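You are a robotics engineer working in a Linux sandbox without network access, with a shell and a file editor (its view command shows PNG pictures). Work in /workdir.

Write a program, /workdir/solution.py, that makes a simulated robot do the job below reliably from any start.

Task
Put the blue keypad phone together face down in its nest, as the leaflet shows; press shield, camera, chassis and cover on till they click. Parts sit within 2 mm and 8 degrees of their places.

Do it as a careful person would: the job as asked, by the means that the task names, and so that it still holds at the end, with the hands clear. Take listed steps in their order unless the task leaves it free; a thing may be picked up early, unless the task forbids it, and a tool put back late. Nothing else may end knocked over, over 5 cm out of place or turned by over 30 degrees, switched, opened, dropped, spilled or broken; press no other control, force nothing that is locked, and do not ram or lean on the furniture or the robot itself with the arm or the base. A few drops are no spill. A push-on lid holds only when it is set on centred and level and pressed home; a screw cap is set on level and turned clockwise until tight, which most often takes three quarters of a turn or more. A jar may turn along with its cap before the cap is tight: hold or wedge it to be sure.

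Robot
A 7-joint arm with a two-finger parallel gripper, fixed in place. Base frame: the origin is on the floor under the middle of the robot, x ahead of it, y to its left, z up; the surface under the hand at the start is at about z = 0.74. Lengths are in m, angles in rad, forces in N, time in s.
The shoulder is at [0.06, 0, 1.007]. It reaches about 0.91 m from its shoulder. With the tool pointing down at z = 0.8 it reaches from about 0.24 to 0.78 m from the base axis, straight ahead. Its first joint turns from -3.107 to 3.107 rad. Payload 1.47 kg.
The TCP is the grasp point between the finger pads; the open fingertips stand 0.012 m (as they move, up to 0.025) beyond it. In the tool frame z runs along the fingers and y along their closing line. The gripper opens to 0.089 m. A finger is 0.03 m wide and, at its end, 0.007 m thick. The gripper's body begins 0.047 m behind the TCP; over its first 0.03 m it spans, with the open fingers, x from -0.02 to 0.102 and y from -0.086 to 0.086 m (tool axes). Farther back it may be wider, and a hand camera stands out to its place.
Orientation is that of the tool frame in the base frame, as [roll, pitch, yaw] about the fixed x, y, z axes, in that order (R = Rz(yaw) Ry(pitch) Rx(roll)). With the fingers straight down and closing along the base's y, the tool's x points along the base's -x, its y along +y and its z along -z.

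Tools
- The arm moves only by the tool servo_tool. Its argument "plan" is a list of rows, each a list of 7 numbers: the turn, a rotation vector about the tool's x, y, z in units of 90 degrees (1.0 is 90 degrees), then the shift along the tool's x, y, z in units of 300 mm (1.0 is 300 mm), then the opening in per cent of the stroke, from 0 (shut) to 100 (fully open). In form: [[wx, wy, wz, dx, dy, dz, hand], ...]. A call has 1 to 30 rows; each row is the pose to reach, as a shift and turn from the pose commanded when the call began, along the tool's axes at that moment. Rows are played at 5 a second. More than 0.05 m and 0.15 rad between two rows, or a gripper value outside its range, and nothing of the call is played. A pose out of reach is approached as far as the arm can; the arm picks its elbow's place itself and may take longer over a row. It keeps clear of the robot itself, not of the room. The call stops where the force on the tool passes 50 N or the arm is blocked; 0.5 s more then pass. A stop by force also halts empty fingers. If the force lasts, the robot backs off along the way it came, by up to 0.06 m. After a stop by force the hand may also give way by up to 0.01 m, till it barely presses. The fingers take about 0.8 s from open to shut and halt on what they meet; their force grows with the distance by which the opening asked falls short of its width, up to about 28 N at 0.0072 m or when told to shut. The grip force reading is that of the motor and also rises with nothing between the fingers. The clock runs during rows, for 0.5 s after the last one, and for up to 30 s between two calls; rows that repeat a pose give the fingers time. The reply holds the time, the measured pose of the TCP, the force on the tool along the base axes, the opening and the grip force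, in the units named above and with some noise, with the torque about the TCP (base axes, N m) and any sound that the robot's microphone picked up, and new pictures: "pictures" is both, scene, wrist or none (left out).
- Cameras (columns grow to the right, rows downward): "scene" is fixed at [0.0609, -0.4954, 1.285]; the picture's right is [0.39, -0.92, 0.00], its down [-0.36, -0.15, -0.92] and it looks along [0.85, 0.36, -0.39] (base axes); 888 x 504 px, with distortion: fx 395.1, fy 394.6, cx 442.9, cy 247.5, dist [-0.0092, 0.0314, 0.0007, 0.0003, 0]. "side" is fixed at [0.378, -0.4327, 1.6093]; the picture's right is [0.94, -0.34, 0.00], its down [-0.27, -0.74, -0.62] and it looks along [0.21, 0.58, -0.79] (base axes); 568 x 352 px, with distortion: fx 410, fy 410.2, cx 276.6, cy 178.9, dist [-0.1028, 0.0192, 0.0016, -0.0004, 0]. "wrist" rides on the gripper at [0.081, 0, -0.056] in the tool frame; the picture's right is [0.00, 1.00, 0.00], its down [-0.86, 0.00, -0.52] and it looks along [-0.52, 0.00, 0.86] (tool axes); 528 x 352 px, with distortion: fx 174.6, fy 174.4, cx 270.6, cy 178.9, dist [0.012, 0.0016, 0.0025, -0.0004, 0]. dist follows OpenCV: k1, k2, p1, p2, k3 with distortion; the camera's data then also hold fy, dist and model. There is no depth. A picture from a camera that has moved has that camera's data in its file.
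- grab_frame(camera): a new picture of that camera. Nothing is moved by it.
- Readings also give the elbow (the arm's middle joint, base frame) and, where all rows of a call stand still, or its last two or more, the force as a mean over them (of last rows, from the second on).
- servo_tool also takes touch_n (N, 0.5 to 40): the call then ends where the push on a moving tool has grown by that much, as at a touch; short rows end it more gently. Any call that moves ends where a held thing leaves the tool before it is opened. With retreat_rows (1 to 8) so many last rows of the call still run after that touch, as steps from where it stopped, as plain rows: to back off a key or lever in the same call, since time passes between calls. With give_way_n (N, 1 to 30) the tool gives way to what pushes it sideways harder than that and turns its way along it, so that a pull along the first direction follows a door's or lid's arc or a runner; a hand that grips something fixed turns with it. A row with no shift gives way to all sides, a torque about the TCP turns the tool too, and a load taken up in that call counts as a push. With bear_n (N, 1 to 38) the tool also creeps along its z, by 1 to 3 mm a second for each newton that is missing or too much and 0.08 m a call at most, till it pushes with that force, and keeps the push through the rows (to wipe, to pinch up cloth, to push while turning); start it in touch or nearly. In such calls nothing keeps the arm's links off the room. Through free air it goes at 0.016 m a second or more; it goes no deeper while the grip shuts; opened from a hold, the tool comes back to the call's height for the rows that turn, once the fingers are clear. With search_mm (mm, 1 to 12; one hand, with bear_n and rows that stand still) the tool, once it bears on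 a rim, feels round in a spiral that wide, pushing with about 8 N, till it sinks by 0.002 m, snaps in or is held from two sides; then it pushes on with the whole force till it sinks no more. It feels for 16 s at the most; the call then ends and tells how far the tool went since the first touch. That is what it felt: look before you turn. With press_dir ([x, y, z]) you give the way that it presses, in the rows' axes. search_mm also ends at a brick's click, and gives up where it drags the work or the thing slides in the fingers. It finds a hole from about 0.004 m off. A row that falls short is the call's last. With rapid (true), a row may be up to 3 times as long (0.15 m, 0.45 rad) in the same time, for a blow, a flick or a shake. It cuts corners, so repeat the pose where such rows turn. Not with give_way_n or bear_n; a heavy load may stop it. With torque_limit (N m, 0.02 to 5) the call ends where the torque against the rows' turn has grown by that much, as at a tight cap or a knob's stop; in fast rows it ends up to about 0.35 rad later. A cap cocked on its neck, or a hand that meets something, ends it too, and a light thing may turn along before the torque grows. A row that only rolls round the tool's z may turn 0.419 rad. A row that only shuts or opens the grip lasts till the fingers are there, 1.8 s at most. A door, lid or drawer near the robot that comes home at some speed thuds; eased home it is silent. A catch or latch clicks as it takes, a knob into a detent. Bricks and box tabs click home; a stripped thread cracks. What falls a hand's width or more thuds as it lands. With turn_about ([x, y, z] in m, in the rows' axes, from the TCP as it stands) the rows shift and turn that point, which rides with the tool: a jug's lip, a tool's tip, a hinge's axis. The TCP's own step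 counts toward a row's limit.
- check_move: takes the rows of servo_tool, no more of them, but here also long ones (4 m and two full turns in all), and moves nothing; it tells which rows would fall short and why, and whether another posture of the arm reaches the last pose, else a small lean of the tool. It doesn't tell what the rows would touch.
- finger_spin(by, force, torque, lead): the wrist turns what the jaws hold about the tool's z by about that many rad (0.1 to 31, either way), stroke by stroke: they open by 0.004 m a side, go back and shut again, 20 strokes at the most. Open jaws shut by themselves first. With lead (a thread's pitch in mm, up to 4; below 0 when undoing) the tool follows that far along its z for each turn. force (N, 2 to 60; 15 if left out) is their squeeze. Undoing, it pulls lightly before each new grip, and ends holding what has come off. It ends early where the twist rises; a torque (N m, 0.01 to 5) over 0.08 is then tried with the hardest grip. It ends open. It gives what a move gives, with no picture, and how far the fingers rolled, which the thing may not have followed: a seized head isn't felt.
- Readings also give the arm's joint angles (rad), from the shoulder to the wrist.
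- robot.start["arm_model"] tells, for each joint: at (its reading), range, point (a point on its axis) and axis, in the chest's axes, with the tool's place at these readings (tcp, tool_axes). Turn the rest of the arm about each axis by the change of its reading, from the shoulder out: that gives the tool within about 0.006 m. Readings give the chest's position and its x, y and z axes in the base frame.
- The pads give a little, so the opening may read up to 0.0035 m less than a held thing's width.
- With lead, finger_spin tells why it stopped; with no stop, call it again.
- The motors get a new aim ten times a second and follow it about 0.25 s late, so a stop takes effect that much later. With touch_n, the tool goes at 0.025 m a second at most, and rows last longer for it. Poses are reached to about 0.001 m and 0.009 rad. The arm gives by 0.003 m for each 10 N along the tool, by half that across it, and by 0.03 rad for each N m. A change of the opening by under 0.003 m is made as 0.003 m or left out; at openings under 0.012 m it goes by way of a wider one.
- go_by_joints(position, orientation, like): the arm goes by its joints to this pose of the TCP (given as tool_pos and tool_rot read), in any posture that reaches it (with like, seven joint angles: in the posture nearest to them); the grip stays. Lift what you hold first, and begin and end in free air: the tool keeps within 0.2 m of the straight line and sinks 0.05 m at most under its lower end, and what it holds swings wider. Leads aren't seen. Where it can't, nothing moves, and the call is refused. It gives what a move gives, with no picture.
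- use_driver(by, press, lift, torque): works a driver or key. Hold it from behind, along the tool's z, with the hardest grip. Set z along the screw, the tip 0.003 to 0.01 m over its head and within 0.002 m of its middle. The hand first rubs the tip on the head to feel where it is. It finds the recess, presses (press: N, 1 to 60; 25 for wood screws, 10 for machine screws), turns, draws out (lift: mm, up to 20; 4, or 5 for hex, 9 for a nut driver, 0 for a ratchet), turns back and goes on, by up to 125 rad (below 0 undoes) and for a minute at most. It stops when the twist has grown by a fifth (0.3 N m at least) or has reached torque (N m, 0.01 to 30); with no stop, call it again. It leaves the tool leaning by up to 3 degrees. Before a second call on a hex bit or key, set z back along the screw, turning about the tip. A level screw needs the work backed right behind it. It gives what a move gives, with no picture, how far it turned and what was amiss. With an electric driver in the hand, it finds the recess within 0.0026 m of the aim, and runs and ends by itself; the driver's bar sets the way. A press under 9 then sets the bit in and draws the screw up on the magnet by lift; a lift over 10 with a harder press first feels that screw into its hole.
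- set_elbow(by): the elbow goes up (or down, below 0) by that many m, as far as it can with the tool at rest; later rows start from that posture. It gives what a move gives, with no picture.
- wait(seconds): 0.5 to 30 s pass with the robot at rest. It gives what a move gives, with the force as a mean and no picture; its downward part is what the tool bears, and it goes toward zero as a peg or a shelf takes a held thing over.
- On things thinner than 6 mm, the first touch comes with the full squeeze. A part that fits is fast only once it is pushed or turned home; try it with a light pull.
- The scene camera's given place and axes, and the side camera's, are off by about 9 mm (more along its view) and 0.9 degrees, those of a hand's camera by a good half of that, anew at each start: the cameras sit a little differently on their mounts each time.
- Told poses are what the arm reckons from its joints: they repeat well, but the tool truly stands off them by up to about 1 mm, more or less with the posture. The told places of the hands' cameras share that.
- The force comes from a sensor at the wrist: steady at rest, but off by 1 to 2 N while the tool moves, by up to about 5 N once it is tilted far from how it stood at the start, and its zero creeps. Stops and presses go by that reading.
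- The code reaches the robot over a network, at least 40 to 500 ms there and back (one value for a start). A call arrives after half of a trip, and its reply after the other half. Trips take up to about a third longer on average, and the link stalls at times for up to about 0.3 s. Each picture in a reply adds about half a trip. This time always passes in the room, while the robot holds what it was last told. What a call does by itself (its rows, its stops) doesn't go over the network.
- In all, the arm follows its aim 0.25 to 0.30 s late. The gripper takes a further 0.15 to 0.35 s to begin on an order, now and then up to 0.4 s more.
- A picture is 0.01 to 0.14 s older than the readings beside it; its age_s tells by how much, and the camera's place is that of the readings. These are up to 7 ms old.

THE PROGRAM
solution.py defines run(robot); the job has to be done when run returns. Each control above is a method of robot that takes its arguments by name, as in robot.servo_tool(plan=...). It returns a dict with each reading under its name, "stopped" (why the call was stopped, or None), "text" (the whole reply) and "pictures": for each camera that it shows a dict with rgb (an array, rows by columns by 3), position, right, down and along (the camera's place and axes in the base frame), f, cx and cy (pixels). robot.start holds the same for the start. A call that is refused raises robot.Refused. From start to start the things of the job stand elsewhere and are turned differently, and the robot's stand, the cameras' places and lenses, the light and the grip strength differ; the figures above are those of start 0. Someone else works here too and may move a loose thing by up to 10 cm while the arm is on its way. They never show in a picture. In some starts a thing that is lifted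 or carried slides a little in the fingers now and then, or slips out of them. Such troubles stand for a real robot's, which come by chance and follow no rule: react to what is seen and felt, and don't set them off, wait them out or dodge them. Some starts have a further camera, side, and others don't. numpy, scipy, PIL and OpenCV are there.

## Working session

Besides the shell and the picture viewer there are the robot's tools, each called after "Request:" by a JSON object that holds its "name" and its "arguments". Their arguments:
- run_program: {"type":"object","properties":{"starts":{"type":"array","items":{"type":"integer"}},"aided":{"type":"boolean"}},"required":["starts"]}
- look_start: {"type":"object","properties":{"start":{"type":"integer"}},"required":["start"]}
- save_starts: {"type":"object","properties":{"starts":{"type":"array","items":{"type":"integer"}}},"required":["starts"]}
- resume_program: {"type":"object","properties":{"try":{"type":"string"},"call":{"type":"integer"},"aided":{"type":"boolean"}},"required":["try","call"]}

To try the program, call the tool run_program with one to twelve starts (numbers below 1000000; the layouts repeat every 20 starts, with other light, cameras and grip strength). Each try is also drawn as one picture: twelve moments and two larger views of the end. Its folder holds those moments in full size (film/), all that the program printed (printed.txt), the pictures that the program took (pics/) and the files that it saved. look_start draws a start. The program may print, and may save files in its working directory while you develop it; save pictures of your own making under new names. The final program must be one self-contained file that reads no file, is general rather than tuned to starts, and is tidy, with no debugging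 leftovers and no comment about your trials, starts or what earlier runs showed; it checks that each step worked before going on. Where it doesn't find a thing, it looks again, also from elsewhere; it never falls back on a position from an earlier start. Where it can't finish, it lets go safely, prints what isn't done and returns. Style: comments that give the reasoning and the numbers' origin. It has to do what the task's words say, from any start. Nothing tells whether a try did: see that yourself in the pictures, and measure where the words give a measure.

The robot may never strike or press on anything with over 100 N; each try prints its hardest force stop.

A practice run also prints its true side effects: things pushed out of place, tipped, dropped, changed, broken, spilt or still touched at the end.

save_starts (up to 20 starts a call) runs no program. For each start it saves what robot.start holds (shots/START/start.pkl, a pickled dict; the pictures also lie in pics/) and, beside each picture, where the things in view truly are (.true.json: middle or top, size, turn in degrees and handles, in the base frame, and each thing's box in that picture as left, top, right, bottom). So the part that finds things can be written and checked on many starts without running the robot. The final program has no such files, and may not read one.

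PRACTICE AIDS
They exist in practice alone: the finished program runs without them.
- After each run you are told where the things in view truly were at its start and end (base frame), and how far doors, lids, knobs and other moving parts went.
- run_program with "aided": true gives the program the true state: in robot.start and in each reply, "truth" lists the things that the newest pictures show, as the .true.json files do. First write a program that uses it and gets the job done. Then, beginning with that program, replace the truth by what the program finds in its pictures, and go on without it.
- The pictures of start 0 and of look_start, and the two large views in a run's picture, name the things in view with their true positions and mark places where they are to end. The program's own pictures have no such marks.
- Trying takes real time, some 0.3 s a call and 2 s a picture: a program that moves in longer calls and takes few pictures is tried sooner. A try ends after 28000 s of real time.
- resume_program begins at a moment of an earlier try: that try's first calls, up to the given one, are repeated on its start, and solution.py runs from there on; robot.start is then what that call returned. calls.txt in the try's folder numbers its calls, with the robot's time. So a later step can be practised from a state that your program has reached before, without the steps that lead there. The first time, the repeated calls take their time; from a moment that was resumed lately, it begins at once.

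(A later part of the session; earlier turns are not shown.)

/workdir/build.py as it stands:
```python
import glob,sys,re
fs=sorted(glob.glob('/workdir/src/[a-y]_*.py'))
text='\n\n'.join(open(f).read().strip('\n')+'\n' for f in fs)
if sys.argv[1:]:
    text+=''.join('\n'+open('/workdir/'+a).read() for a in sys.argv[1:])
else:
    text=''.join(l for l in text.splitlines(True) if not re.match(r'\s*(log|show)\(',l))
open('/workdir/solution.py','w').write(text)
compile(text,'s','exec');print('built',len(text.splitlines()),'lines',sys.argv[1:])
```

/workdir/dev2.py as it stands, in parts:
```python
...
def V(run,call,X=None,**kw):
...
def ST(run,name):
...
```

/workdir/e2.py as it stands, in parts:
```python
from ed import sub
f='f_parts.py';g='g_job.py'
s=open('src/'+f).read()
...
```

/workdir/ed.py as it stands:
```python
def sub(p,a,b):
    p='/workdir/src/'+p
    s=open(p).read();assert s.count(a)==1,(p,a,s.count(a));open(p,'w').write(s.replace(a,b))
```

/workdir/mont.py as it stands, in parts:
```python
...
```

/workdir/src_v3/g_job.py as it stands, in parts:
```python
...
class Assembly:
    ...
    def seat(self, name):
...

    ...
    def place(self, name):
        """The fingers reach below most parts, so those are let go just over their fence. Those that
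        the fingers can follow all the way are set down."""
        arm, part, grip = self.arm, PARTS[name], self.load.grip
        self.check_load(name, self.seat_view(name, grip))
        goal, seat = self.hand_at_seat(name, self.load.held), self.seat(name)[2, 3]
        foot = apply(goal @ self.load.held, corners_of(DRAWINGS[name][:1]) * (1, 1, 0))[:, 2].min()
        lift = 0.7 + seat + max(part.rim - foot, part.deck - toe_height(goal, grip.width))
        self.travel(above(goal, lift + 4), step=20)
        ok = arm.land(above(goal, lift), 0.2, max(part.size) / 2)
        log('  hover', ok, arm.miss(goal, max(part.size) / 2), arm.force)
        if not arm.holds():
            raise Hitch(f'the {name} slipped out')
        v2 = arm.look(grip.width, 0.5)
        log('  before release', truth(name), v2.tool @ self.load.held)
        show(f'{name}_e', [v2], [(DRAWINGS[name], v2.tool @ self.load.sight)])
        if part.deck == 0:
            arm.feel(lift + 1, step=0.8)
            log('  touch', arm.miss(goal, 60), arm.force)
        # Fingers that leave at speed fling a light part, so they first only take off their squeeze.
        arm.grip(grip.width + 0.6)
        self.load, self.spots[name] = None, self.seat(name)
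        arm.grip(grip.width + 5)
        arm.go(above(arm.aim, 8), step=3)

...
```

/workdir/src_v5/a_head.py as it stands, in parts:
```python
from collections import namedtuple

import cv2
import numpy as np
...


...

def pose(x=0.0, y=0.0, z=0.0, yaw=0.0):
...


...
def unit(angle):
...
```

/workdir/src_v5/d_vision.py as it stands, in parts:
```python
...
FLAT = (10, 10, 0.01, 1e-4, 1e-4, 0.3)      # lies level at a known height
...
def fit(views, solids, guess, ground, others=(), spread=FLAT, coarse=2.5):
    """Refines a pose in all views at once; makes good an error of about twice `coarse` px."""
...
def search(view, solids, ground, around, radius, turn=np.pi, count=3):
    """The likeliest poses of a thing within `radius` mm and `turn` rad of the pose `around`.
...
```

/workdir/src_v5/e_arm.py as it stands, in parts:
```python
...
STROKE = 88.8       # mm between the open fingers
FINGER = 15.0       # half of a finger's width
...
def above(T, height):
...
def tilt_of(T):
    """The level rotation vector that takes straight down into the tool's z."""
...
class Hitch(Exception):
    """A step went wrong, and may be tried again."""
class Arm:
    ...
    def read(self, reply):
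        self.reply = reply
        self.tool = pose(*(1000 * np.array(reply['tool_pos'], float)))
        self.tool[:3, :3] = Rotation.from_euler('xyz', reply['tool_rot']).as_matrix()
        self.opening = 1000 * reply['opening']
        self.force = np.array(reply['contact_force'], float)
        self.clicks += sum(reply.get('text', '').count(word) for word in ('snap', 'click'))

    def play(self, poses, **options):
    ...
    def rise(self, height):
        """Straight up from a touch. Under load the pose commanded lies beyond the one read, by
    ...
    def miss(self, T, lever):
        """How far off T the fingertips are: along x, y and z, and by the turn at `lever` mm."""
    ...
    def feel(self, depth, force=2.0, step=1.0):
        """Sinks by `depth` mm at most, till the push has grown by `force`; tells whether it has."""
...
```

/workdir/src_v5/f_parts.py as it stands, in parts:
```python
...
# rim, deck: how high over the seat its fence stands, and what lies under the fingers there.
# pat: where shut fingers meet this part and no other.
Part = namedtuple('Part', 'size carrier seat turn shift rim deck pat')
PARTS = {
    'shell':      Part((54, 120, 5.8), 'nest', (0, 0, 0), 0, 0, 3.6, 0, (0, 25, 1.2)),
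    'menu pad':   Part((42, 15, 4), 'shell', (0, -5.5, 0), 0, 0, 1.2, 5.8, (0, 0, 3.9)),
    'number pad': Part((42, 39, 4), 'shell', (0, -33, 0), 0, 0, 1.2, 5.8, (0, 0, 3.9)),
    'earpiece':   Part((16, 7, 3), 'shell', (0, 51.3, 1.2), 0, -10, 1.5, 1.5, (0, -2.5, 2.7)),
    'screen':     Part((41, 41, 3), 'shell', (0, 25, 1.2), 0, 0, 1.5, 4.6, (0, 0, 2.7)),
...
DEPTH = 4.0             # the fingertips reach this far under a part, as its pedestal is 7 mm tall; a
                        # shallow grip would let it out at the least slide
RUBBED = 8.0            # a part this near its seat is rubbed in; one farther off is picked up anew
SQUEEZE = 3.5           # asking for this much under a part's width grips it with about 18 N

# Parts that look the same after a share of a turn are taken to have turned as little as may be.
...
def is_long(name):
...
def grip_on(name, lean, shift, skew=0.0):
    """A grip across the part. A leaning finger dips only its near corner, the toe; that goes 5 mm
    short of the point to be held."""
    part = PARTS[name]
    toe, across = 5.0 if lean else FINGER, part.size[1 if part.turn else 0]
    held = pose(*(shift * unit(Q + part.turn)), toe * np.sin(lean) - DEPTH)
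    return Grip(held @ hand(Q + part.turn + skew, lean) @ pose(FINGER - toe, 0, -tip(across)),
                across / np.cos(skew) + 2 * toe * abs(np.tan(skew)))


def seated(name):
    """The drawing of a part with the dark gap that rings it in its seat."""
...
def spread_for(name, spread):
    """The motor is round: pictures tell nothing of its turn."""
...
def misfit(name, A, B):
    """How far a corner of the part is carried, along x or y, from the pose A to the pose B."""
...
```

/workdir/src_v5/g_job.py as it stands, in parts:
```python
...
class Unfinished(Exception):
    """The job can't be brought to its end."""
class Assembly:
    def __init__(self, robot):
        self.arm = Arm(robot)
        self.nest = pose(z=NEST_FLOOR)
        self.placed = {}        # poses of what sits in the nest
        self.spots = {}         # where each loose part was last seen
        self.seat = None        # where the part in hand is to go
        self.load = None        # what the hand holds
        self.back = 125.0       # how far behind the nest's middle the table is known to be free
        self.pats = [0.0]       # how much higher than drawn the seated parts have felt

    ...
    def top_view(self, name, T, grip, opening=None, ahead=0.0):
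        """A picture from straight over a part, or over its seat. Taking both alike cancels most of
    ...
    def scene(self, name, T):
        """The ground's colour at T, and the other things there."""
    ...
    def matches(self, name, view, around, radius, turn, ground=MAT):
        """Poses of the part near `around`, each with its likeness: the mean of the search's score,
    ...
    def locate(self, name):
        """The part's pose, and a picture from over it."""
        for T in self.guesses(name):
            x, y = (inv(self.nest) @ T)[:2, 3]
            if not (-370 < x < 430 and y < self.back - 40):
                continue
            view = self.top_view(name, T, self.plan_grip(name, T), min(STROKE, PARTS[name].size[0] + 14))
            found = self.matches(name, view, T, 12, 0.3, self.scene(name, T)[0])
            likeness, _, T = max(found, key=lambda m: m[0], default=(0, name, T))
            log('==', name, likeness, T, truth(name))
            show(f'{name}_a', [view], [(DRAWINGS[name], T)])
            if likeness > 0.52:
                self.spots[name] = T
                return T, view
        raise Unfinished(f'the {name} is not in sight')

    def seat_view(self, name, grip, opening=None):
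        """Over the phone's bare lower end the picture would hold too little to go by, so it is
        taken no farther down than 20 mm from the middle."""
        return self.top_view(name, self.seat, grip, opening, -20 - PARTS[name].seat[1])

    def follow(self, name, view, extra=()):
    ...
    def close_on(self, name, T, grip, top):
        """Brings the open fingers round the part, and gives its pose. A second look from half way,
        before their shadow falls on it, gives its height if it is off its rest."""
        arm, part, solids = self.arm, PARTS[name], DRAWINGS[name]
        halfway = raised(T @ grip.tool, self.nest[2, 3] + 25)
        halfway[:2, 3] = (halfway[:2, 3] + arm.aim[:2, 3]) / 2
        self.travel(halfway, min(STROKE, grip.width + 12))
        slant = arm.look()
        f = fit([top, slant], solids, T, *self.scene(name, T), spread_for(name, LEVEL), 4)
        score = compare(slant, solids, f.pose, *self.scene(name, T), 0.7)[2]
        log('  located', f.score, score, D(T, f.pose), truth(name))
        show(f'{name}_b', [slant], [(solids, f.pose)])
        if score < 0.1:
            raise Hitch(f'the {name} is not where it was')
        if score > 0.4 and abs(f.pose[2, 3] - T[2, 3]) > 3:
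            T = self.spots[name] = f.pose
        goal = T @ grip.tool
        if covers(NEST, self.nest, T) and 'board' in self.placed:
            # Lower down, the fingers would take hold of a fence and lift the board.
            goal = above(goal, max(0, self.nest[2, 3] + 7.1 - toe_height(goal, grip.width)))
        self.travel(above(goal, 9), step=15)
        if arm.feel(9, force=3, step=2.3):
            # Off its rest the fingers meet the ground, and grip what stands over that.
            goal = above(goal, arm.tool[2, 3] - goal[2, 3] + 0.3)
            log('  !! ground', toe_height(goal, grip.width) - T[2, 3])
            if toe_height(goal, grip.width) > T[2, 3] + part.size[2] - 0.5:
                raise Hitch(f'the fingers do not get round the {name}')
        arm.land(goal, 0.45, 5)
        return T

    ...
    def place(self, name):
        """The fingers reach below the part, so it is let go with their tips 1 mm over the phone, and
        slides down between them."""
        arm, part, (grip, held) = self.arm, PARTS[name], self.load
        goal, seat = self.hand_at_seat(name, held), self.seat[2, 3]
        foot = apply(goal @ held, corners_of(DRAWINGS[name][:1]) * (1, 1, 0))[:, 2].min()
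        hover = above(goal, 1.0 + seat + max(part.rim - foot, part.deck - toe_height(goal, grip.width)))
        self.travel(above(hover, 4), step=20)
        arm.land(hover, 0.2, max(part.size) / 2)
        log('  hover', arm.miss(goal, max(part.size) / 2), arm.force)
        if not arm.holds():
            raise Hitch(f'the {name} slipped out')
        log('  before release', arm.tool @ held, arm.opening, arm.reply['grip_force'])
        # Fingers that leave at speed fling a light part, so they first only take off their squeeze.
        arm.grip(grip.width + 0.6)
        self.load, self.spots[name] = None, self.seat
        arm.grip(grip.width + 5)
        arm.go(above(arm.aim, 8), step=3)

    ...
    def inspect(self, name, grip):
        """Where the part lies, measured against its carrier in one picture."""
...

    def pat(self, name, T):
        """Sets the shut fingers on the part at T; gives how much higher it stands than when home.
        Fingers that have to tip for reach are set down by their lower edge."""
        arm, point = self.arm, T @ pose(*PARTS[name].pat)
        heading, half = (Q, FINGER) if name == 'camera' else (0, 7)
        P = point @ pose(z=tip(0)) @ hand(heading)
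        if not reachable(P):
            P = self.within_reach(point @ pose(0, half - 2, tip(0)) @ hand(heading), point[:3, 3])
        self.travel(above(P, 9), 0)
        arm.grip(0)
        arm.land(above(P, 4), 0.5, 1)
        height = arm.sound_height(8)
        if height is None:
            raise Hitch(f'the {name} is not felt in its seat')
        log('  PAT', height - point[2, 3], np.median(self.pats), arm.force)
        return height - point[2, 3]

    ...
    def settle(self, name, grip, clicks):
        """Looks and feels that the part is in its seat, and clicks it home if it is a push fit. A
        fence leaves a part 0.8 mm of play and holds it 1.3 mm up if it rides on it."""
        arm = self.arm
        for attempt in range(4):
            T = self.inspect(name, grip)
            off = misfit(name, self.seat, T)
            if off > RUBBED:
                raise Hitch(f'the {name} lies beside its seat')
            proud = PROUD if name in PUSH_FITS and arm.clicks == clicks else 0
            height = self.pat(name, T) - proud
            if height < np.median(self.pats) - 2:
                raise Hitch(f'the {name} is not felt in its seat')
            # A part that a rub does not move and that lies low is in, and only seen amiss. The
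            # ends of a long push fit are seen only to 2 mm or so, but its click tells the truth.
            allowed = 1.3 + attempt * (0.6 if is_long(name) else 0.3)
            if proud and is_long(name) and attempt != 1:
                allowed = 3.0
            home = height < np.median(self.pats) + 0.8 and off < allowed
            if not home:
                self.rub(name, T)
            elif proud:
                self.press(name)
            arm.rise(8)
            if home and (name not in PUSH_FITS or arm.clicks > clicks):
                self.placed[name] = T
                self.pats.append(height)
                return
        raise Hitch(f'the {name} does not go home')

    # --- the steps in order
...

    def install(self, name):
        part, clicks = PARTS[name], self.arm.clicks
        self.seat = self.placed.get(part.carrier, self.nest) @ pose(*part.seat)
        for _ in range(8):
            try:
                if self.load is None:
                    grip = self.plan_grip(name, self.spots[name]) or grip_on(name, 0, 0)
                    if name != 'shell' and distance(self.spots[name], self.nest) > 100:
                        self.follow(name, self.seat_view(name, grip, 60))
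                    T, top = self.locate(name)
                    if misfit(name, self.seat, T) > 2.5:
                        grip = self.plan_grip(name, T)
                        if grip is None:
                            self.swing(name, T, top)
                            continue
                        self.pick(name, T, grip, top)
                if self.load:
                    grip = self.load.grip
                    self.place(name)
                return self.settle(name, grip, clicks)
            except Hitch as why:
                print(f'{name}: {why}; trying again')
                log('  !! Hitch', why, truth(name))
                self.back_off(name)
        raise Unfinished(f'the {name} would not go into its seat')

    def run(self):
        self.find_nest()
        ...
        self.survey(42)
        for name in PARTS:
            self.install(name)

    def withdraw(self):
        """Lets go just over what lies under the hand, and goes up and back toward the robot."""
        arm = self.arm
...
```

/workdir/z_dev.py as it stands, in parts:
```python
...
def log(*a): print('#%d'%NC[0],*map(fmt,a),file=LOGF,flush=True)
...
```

```bash
cd /workdir && grep -E "shell" runs/021_start*/log.txt | grep -E "spot|==|stray" | cut -c1-200; grep -E "spot camera" runs/0{19,20,21}*/log.txt | cut -c1-200 | awk '{print $1,$4,$NF}' | tr '\n' ';'
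```

```text
runs/021_start62/log.txt:#42 == shell 0 [488.77 97.21 752.94 -89.96°] 
runs/021_start62/log.txt:#44   stray shell 0.76 [-124.14 -139.28   -1.  ] [499.40 221.36 752.93 -81.37°] 
runs/021_start62/log.txt:#44   stray shell 0.53 [-132.95 -136.86  -14.  ] [501.82 230.17 739.94 -81.16°] 
runs/021_start62/log.txt:#44   stray shell 0.53 [-131.77  -89.81   -1.  ] [548.87 229.02 752.94 98.92°] 
runs/021_start62/log.txt:#44   stray shell 0.40 [-141.08  -87.67  -14.  ] [551.00 238.34 739.94 98.93°] 
runs/021_start62/log.txt:#46 == shell 0.72 [499.03 220.98 752.93 -80.94°] 
runs/021_start63/log.txt:#40   spot shell 0.64 [-123.05  -55.97] [582.87 219.87 752.80 -89.89°]  next 0.35
runs/021_start63/log.txt:#42 == shell 0.74 [582.58 220.03 752.80 -89.71°] 
runs/021_start64/log.txt:#40   spot shell 0.52 [-94.48 -97.1 ] [282.95 554.05 752.86 -42.26°]  next 0.39
runs/021_start64/log.txt:#42 == shell 0.73 [282.36 554.10 752.86 -42.02°] 
runs/021_start71/log.txt:#40   spot shell 0.56 [-137.93 -131.58] [506.94 84.38 753.61 -94.13°]  next 0.39
runs/021_start71/log.txt:#42 == shell 0.73 [506.54 83.99 753.60 -93.92°] 
runs/021_start72/log.txt:#40   spot shell 0.66 [-159.26 -102.42] [233.74 595.61 753.57 -37.50°]  next 0.40
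runs/021_start72/log.txt:#42 == shell 0.75 [233.88 595.21 753.57 -37.21°] 
runs/021_start73/log.txt:#40   spot shell 0.57 [-133.08  -36.48] [602.45 129.50 752.84 -92.02°]  next 0.44
runs/021_start73/log.txt:#42 == shell 0.77 [601.84 129.10 752.83 -91.68°] 
runs/021_start74/log.txt:#40   spot shell 0.68 [-154.65 -118.69] [520.40 151.23 753.11 -100.12°]  next 0.35
runs/021_start74/log.txt:#42 == shell 0.75 [520.18 150.77 753.11 -99.80°] 
runs/021_start75/log.txt:#40   spot shell 0.67 [-151.67  -16.26] [404.81 545.51 752.41 -42.54°]  next 0.41
runs/021_start75/log.txt:#42 == shell 0.75 [404.86 545.20 752.41 -42.12°] 
runs/021_start77/log.txt:#40   spot shell 0.60 [-142.35  -95.09] [357.04 482.17 752.45 -30.32°]  next 0.40
runs/021_start77/log.txt:#42 == shell 0.73 [356.94 482.36 752.45 -29.94°] 
runs/021_start78/log.txt:#40   spot shell 0.51 [-101.05  -53.1 ] [585.63 148.00 752.94 -92.76°]  next 0.35
runs/021_start78/log.txt:#42 == shell 0.70 [585.26 148.32 752.93 -92.65°] 
runs/019_start36/log.txt:#40 0.87 0.60;runs/019_start39/log.txt:#40 0.91 0.57;runs/020_start40/log.txt:#40 0.85 0.57;runs/020_start41/log.txt:#40 0.90 0.56;runs/020_start45/log.txt:#40 0.85 0.59;runs/020_start46/log.txt:#40 0.86 0.49;runs/020_start47/log.txt:#40 0.86 0.46;runs/020_start48/log.txt:#40 0.84 0.58;runs/020_start49/log.txt:#40 0.85 0.57;runs/020_start50/log.txt:#40 0.82 0.54;runs/021_start62/log.txt:#40 0.82 0.52;runs/021_start63/log.txt:#40 0.86 0.58;runs/021_start64/log.txt:#40 0.87 0.56;runs/021_start71/log.txt:#40 0.87 0.57;runs/021_start72/log.txt:#40 0.86 0.57;runs/021_start73/log.txt:#40 0.88 0.63;runs/021_start74/log.txt:#40 0.85 0.54;runs/021_start75/log.txt:#40 0.90 0.58;runs/021_start77/log.txt:#40 0.89 0.45;runs/021_start78/log.txt:#40 0.83 0.60;runs/021_start78/log.txt:#323 0.51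 0.63;
```

```bash
cd /workdir && grep -h "PAT" runs/0{19,20,21}*/log.txt | sed 's/[][]//g' | awk '{print $NF}' | sort -n | awk '{a[NR]=$1} END{for(i=1;i<=12;i++)printf "%s ",a[i]; print "med",a[int(NR/2)],"max",a[NR],NR}'; grep -h "X \[" runs/0{19,20,21}*/log.txt | cut -c1-190; grep -h "hover" runs/0{19,20,21}*/log.txt | sed 's/[][]//g' | awk '{print $NF}' | sort -n | awk '{a[NR]=$1} END{print a[1],a[5],a[int(NR/2)],a[NR-5],a[NR]}'
```

```text
0.8 1. 1.1 1.1 1.2 1.3 1.3 1.4 1.4 1.4 1.4 1.4 med 2. max 3.1 325
#28 X [-6.91 -2.19  0.51 -0.02  0.13 -0.08] nest [453.60 521.08 754.30 -44.93°] [754.26 754.34] res [0.63 0.32 0.24 0.11 0.2  0.19 0.04]
#28 X [-0.78  1.7   0.87 -0.28 -0.73 -0.04] nest [489.87 556.08 754.28 -44.94°] [754.45 754.11] res [0.16 0.4  0.58 0.44 0.26 0.07 0.63]
#28 X [ 3.53 -2.23 -3.63 -0.18 -0.16 -0.01] nest [638.93 96.83 753.96 -89.87°] [754.07 753.85] res [0.25 0.38 0.6  0.11 0.21 0.21 0.35]
#28 X [-2.73 -8.2  -0.78 -0.17 -0.3  -0.08] nest [488.71 486.31 754.45 -44.85°] [754.56 754.35] res [0.53 0.52 0.66 0.16 0.32 0.4  0.31]
#28 X [ 1.12 -2.09 -0.64 -0.2   0.   -0.08] nest [638.88 47.68 754.35 -89.93°] [754.35 754.35] res [0.46 0.57 0.25 0.31 0.17 0.11 0.23]
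#28 X [-0.77 -5.75 -6.6  -0.06  0.26  0.71] nest [453.31 521.96 754.95 -44.85°] [754.92 754.99] res [0.5  0.55 0.63 0.22 0.33 0.2  0.16]
#28 X [-4.94 -5.69  8.24 -0.54  0.51 -0.07] nest [524.23 449.55 753.87 -44.97°] [753.76 753.99] res [0.74 0.19 0.23 0.26 0.18 0.35 0.25]
#28 X [-0.16 -4.78  3.38 -0.07 -0.02  0.44] nest [639.31 -4.08 754.26 -90.03°] [754.25 754.27] res [0.32 0.33 0.46 0.25 0.23 0.17 0.17]
#28 X [-3.49 -0.35  3.16  0.12  0.29 -0.16] nest [639.08 -103.79 754.32 -90.00°] [754.25 754.38] res [0.22 0.3  0.44 0.2  0.18 0.05 0.23]
#28 X [-2.25 -1.25  6.79 -0.24 -0.04  0.22] nest [639.01 -53.52 753.92 -89.94°] [753.85 753.98] res [0.58 0.53 0.31 0.2  0.32 0.09 0.31]
#28 X [ 0.59  1.72 -3.37 -0.46 -0.34 -0.33] nest [638.77 97.32 753.94 -89.96°] [754.05 753.82] res [0.48 0.37 0.2  0.1  0.17 0.35 0.37]
#28 X [-1.03 -1.44 -6.65 -0.56 -0.26 -0.92] nest [638.91 96.85 753.80 -89.97°] [753.72 753.88] res [0.42 0.2  0.56 0.32 0.21 0.77 0.23]
#28 X [-0.46  3.04 -1.11 -0.07 -0.02  0.14] nest [418.42 555.88 753.86 -45.01°] [753.8  753.92] res [0.59 0.85 0.23 0.05 0.17 0.26 0.18]
#28 X [-5.14 -2.59 -4.2   0.21 -0.04  0.4 ] nest [638.33 -53.74 754.61 -90.08°] [754.57 754.65] res [0.76 0.36 0.65 0.35 0.23 0.34 0.33]
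#28 X [-1.3   0.44  1.87 -0.25  0.84  0.13] nest [418.86 555.79 754.57 -44.89°] [754.56 754.58] res [0.4  0.36 0.41 0.18 0.11 0.05 0.14]
#28 X [ 2.96  3.78 -7.77  0.17  0.41 -0.37] nest [638.87 -3.60 753.84 -90.02°] [754.02 753.65] res [0.32 0.44 0.59 0.24 0.11 0.19 0.33]
#28 X [  2.35  -5.66 -12.56  -0.04  -0.23  -0.46] nest [639.27 -3.29 754.11 -89.93°] [754.23 753.99] res [0.51 0.2  0.52 0.29 0.07 0.31 0.29]
#28 X [-0.62 -0.27 -5.3   0.45  0.22 -0.11] nest [523.79 450.05 753.41 -44.86°] [753.37 753.46] res [0.71 0.27 0.21 0.41 0.34 0.05 0.18]
#28 X [-0.79 -0.71  2.17 -0.29 -0.51 -0.53] nest [524.91 448.63 753.45 -45.04°] [753.32 753.58] res [0.54 0.28 0.32 0.39 0.34 0.32 0.25]
#28 X [-0.51 -0.06  9.14 -0.22 -0.43  0.64] nest [638.68 46.92 753.94 -90.03°] [753.98 753.89] res [0.28 0.32 0.19 0.2  0.23 0.19 0.14]
-1.2 -0.9 -0.1 0.8 3.6
```

```bash
cd /workdir && cat > e1.py <<'EOF'
from ed import sub
import re
# pats: list of points
p='/workdir/src/f_parts.py'
s=open(p).read()
s=re.sub(r", (\([-\d., ]+\))\),\n", r", [\1]),\n", s)
open(p,'w').write(s)
sub('f_parts.py',"[(0, -27, 1)]","[(0, 47.3, 2.3), (0, -27, 1)]")
sub('f_parts.py',"# pat: where shut fingers meet this part and no other.","# pats: where shut fingers meet this part and no other.")
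sub('f_parts.py',"rim deck pat')","rim deck pats')")
sub('f_parts.py',"""    held = pose(*(shift * unit(Q + part.turn)), toe * np.sin(lean) - DEPTH)
""","""    face = 2.8 if 'pad' in name else 0      # a key pad is widest over its keys
    held = pose(*(shift * unit(Q + part.turn)), face + toe * np.sin(lean) - DEPTH)
""")
sub('e_arm.py',"""        self.clicks += sum(reply.get('text', '').count(word) for word in ('snap', 'click'))
""","""        # A push fit that comes out again pops.
        text = reply.get('text', '')
        self.clicks += text.count('snap') + text.count('click') - text.count('pop')
""")
sub('g_job.py',"""    def seat_view(self, name, grip, opening=None):
        \"\"\"Over the phone's bare lower end the picture would hold too little to go by, so it is
        taken no farther down than 20 mm from the middle.\"\"\"
        return self.top_view(name, self.seat, grip, opening, -20 - PARTS[name].seat[1])
""","""    def seat_view(self, name, grip):
        \"\"\"Over the phone's bare lower end the picture would hold too little to go by, so it is
        taken no farther down than 20 mm from the middle. A hand that leans far would hide the phone.\"\"\"
        if np.linalg.norm(tilt_of(grip.tool)) > 0.3:
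            grip = grip_on(name, 0.3, 0)
        return self.top_view(name, self.seat, grip, STROKE if is_long(name) else 60, -20 - PARTS[name].seat[1])
""")
sub('g_job.py',"self.seat_view(name, grip, 60))","self.seat_view(name, grip))")
sub('g_job.py',"goal = above(goal, arm.tool[2, 3] - goal[2, 3] + 0.3)","goal = above(goal, max(0, arm.tool[2, 3] - goal[2, 3] + 0.3))")
sub('g_job.py',"""        log('  before release', arm.tool @ held, arm.opening, arm.reply['grip_force'])
        # Fingers that leave at speed fling a light part, so they first only take off their squeeze.
        arm.grip(grip.width + 0.6)
""","""        if name in ('chassis', 'cover'):
            # A fall would make the loose parts hop. Here the fingers can pass beside the phone.
            arm.feel(hover[2, 3] - goal[2, 3])
            log('  set down', arm.miss(goal, 60), arm.force, arm.reply['stopped'] is not None)
        log('  before release', arm.tool @ held, arm.opening, arm.reply['grip_force'])
        # Fingers that leave at speed fling a light part, so they first only come clear of it.
        arm.grip(grip.width + 1.5)
""")
sub('g_job.py',"""    def pat(self, name, T):
        \"\"\"Sets the shut fingers on the part at T; gives how much higher it stands than when home.
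        Fingers that have to tip for reach are set down by their lower edge.\"\"\"
        arm, point = self.arm, T @ pose(*PARTS[name].pat)
        heading, half = (Q, FINGER) if name == 'camera' else (0, 7)
""","""    def pat(self, name, point):
        \"\"\"Sets the shut fingers on a point of the part; gives how much higher it stands than drawn.
        Fingers that have to tip for reach are set down by their lower edge.\"\"\"
        arm = self.arm
        if arm.opening < 1:
            arm.rise(8)
        heading, half = (Q, FINGER) if name == 'camera' else (0, 7)
""")
sub('g_job.py',"height = self.pat(name, T) - proud","height = max(self.pat(name, T @ pose(*point)) for point in PARTS[name].pats) - proud")
sub('g_job.py',"self.pats = [0.0] ","self.levels = [0.0] ")
p='/workdir/src/g_job.py'
s=open(p).read().replace('self.pats','self.levels').replace("self.levels = [0.0]       #","self.levels = [0.0]     #")
open(p,'w').write(s)
EOF
python e1.py && sed -n 12,32p src/f_parts.py && grep -h "heard" runs/021_start71/log.txt | cut -c1-150; grep -h TEXT runs/021*/log.txt | sed 's/^#[0-9]* *//' | sed 's/[0-9.]\+/N/g' | sort | uniq -c | sort -rn | head -20 | cut -c1-220
```

```text
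# pats: where shut fingers meet this part and no other.
Part = namedtuple('Part', 'size carrier seat turn shift rim deck pats')
PARTS = {
    'shell':      Part((54, 120, 5.8), 'nest', (0, 0, 0), 0, 0, 3.6, 0, [(0, 25, 1.2)]),
    'menu pad':   Part((42, 15, 4), 'shell', (0, -5.5, 0), 0, 0, 1.2, 5.8, [(0, 0, 3.9)]),
    'number pad': Part((42, 39, 4), 'shell', (0, -33, 0), 0, 0, 1.2, 5.8, [(0, 0, 3.9)]),
    'earpiece':   Part((16, 7, 3), 'shell', (0, 51.3, 1.2), 0, -10, 1.5, 1.5, [(0, -2.5, 2.7)]),
    'screen':     Part((41, 41, 3), 'shell', (0, 25, 1.2), 0, 0, 1.5, 4.6, [(0, 0, 2.7)]),
    'board':      Part((48, 114, 1), 'shell', (0, 0, 4.2), 0, 0, 1.6, 1.6, [(0, 47.3, 2.3), (0, -27, 1)]),
    'camera':     Part((9, 9, 5), 'board', (0, 47.3, 1), 0, -8, 1.4, 1.4, [(0, 0, 4.2)]),
    'shield':     Part((30, 16, 3), 'board', (0, 27.2, 1), 0, 0, 1.4, 1.4, [(0, 0, 3)]),
    'motor':      Part((10, 10, 4), 'board', (-15.1, 47.3, 1), -Q, -7, 1.4, 3, [(-10, 0, 3.4)]),
    'torch':      Part((10, 8, 5), 'board', (15.1, 47.3, 1), Q, -7, 1.4, 3, [(10, 0, 4.2)]),
    'SIM':        Part((25, 15, 1), 'board', (0, -9, 1), 0, 0, 1.5, 1.5, [(0, 0, 1.3)]),
    'speaker':    Part((22, 15, 4), 'board', (0, -46.3, 1), 0, 0, 1.4, 1.4, [(0, 0, 4.1)]),
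    'chassis':    Part((54, 120, 7.5), 'shell', (0, 0, 3.6), 0, 0, 2.2, -0.8, [(0, 4, 4.5)]),
    'battery':    Part((34, 50, 5), 'chassis', (0, -9.2, 4.9), 0, 0, 2.7, 2.7, [(0, 0, 5.2)]),
    'cover':      Part((54, 120, 6), 'chassis', (0, 0, 5.4), 0, 0, 2.1, 0.5, [(0, 0, 6)]),
}
PUSH_FITS = ('camera', 'shield', 'chassis', 'cover')
PROUD = 1.1             # a push fit stands this much higher till it has clicked
#241    TEXT ['heard: snap']
#275    TEXT ['heard: snap']
#427    TEXT ['heard: snap']
#441    TEXT ['heard: pop']
#442    TEXT ['heard: snap']
#448    TEXT ['heard: pop']
#578    TEXT ['heard: snap']
     36 TEXT ['heard: snap']
      2 TEXT ['heard: pop']
      1 TEXT ["out of reach, approached as far as the arm can: row N (row N: the arm would meet the robot's body; short by N m and N rad)"]
```

```bash
cd /workdir && cat > t7.py <<'EOF'
from dev2 import *
import re,os
from collections import defaultdict
from multiprocessing import Pool
def one(run):
    out=[]
    L=open(f'runs/{run}/log.txt').read().split('\n')
    name=None;first={}
    for l in L:
        m=re.search(r'INSTALL (.*) t=',l)
        if m: name=m.group(1)
        m=re.match(r'#(\d+)\s+whole',l)
        if m and (name,'neg') not in first: first[name,'neg']=int(m.group(1))
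        m=re.match(r'#(\d+)\s+RESULT',l)
        if m and (name,'pos') not in first: first[name,'pos']=int(m.group(1))
    for (name,kind),call in first.items():
        try:
            j=ST(run,name);v=V(run,call)
        except Exception as e: continue
        part=PARTS[name];T=j.placed.get(part.carrier,j.nest)@pose(*part.seat)
        found=j.matches(name,v,T,12,0.3,j.scene(name,T)[0])
        lk,_,Pp=max(found,key=lambda m:m[0],default=(0,name,T))
        f=fit([v],seated(name),T,*j.scene(name,T),spread_for(name,FLAT),1.5)
        out.append((name,kind,lk,f.score))
    return out
if __name__=='__main__':
    runs=[os.path.basename(d) for d in sorted(glob.glob('runs/021_*'))]
    R=defaultdict(list)
    with Pool(4) as p:
        for o in p.map(one,runs):
            for n,k,lk,sc in o: R[n,k].append((lk,sc))
    for n in PARTS:
        a,b=np.array(R[n,'pos']),np.array(R[n,'neg'] or [(0,0)])
        print('%-11s'%n,'likeness pos',np.sort(a[:,0])[[0,1,len(a)//2]],'neg',np.sort(b[:,0])[[len(b)//2,-1]],'| fit pos',np.sort(a[:,1])[[0,1]],'neg',np.sort(b[:,1])[[len(b)//2,-1]])
EOF
nproc; time python t7.py
```

```text
2
shell       likeness pos [0.61 0.62 0.63] neg [0 0] | fit pos [0.67 0.67] neg [0 0]
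menu pad    likeness pos [0.68 0.68 0.7 ] neg [0.   0.22] | fit pos [0.91 0.92] neg [0.17 0.31]
number pad  likeness pos [0.76 0.79 0.81] neg [0.2  0.24] | fit pos [0.89 0.95] neg [0.14 0.23]
earpiece    likeness pos [0.63 0.68 0.69] neg [0.51 0.55] | fit pos [0.83 0.89] neg [0.48 0.58]
screen      likeness pos [0.66 0.77 0.79] neg [0.31 0.79] | fit pos [0.44 0.92] neg [0.22 0.95]
board       likeness pos [0.62 0.62 0.7 ] neg [0. 0.] | fit pos [0.53 0.62] neg [0.22 0.25]
camera      likeness pos [0. 0. 0.] neg [0.3  0.38] | fit pos [0.44 0.45] neg [0.35 0.46]
shield      likeness pos [0.69 0.69 0.7 ] neg [0. 0.] | fit pos [0.75 0.76] neg [-0.14  0.15]
motor       likeness pos [0.7  0.71 0.74] neg [0.16 0.29] | fit pos [0.9  0.91] neg [0.18 0.36]
torch       likeness pos [0.71 0.72 0.74] neg [0.21 0.34] | fit pos [0.94 0.95] neg [0.61 0.64]
SIM         likeness pos [0.75 0.76 0.78] neg [0. 0.] | fit pos [0.78 0.78] neg [0.08 0.13]
speaker     likeness pos [0.67 0.67 0.68] neg [0.   0.24] | fit pos [0.88 0.89] neg [0.24 0.28]
chassis     likeness pos [0.62 0.62 0.64] neg [0.36 0.42] | fit pos [0.62 0.63] neg [0.3  0.37]
battery     likeness pos [0.73 0.74 0.75] neg [0. 0.] | fit pos [0.81 0.81] neg [-0.02  0.09]
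cover       likeness pos [0.45 0.48 0.53] neg [0. 0.] | fit pos [0.42 0.45] neg [0.15 0.24]
real	3m49.886s
user	7m27.742s
sys	0m3.643s
```

```bash
cd /workdir && grep -B3 -A3 "robot's body" runs/021*/log.txt | cut -c1-250; sed -n '/INSTALL chassis/,/INSTALL cover/p' runs/021_start71/log.txt | grep -E "press|heard|PAT|RESULT|rub" | cut -c1-110 | head -24
```

```text
runs/021_start78/log.txt-#357 == camera 0 [684.41 51.52 759.94 168.29°] 
runs/021_start78/log.txt-#357 grip camera 0 -8 0.00
runs/021_start78/log.txt-#359 == camera 0.29 [242.74 178.33 745.94 176.75°] 
runs/021_start78/log.txt:#361    TEXT ["out of reach, approached as far as the arm can: row 3 (row 3: the arm would meet the robot's body; short by 0.018 m and 0.0 rad)"]
runs/021_start78/log.txt-#361 END 
#416   RESULT 0.57 [-0.35  1.08  0.62] 1.37 
#422   PAT 1.55 0.25 [0.3 0.  2.4]
#423   press 8 -0.20 [-1.9  0.7  7.6]
#424   press 13 -0.40 [-3.6  0.8 14.2]
#425   press 18 -0.50 [-4.5  1.6 18.5]
#426   press 23 -0.90 [-5.2  2.4 22.7]
#427    TEXT ['heard: snap']
#427   press 28 -1.70 [-5.5  2.  27. ]
#441    TEXT ['heard: pop']
#442    TEXT ['heard: snap']
#448    TEXT ['heard: pop']
#451   RESULT 0.80 [ 0.14 -0.68  0.39] 0.80 
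#456   PAT 1.44 0.25 [0.3 0.  2.5]
#456   !! rub [1.66 0.33 0.  ] -0.39
#460   RESULT 0.82 [ 0.23 -0.54  0.43] 0.67 
#465   PAT 1.14 0.25 [ 0.2 -0.2  2.1]
#465   !! rub [1.47 0.6  0.  ] -0.43
#469   RESULT 0.83 [ 0.24 -0.51  0.52] 0.67 
#475   PAT 1.21 0.25 [0.1 0.1 2.5]
#475   !! rub [1.42 0.65 0.  ] -0.52
#479   RESULT 0.85 [ 0.18 -0.49  0.34] 0.59 
#485   PAT 1.05 0.25 [0.1 0.1 2.2]
```

```bash
cd /workdir && cat > e2.py <<'EOF'
from ed import sub
sub('g_job.py',"if not (-370 < x < 430 and y < self.back - 40):","if not (-370 < x < 430 and -270 < y < self.back - 40):")
sub('g_job.py',"""        for attempt in range(4):
            T = self.inspect(name, grip)
            off = misfit(name, self.seat, T)
            if off > RUBBED:
""","""        for attempt in range(8):
            T = self.inspect(name, grip)
            off = misfit(name, self.seat, T)
            if off > (RUBBED if attempt < 4 else NEAR):
""")
sub('g_job.py',"""            allowed = 1.3 + attempt * (0.6 if is_long(name) else 0.3)
            if proud and is_long(name) and attempt != 1:
""","""            allowed = 1.3 + min(attempt, 3) * (0.6 if is_long(name) else 0.3)
            if proud and is_long(name) and attempt % 2 == 0:
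""")
sub('g_job.py',"""        raise Hitch(f'the {name} does not go home')
""","""        raise Unfinished(f'the {name} does not go home')
""")
sub('f_parts.py',"""RUBBED = 8.0            # a part this near its seat is rubbed in; one farther off is picked up anew
""","""RUBBED = 8.0            # a part this near its seat is rubbed in; one farther off is picked up anew
NEAR = 2.5              # nearer than this, picking it up anew would gain nothing
""")
sub('f_parts.py',"""PROUD = 1.1 ""","""# The loose parts that a long one hides, but for the last one set in, which no later step disturbs.
HIDES = {'board': ('menu pad', 'number pad', 'earpiece'), 'chassis': ('motor', 'torch', 'SIM')}
PROUD = 1.1 """)
sub('g_job.py',"""    def install(self, name):
        part, clicks = PARTS[name], self.arm.clicks
        self.seat = self.placed.get(part.carrier, self.nest) @ pose(*part.seat)
        for _ in range(8):
""","""    def seat_of(self, name):
        return self.placed.get(PARTS[name].carrier, self.nest) @ pose(*PARTS[name].seat)

    def recheck(self, name):
        \"\"\"Looks that fitting its neighbours has not knocked a part out of its seat.\"\"\"
        self.seat = self.seat_of(name)
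        del self.placed[name]
        log('## recheck', name)
        with suppress(Hitch):
            T = self.inspect(name, grip_on(name, 0, 0))
            if misfit(name, self.seat, T) < 1.6:
                self.placed[name] = T
                return
        log('  !! recheck failed', name)
        self.install(name)

    def install(self, name):
        self.seat, clicks = self.seat_of(name), self.arm.clicks
        for attempt in range(8):
""")
sub('g_job.py',"if misfit(name, self.seat, T) > 2.5:","if misfit(name, self.seat, T) > (NEAR if attempt else RUBBED):")
sub('g_job.py',"""        for name in PARTS:
            self.install(name)
""","""        for name in PARTS:
            for hidden in HIDES.get(name, ()):
                self.recheck(hidden)
            self.install(name)
""")
sub('a_head.py',"from collections import namedtuple\n","from collections import namedtuple\nfrom contextlib import suppress\n")
EOF
python e2.py && python build.py z_dev.py
```

```text
built 1361 lines ['z_dev.py']
```

```bash
cd /workdir && python - <<'EOF'
from ed import sub
sub('g_job.py',"""        if arm.opening < 1:
            arm.rise(8)
""","")
EOF
python build.py z_dev.py
```

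```text
built 1359 lines ['z_dev.py']
```

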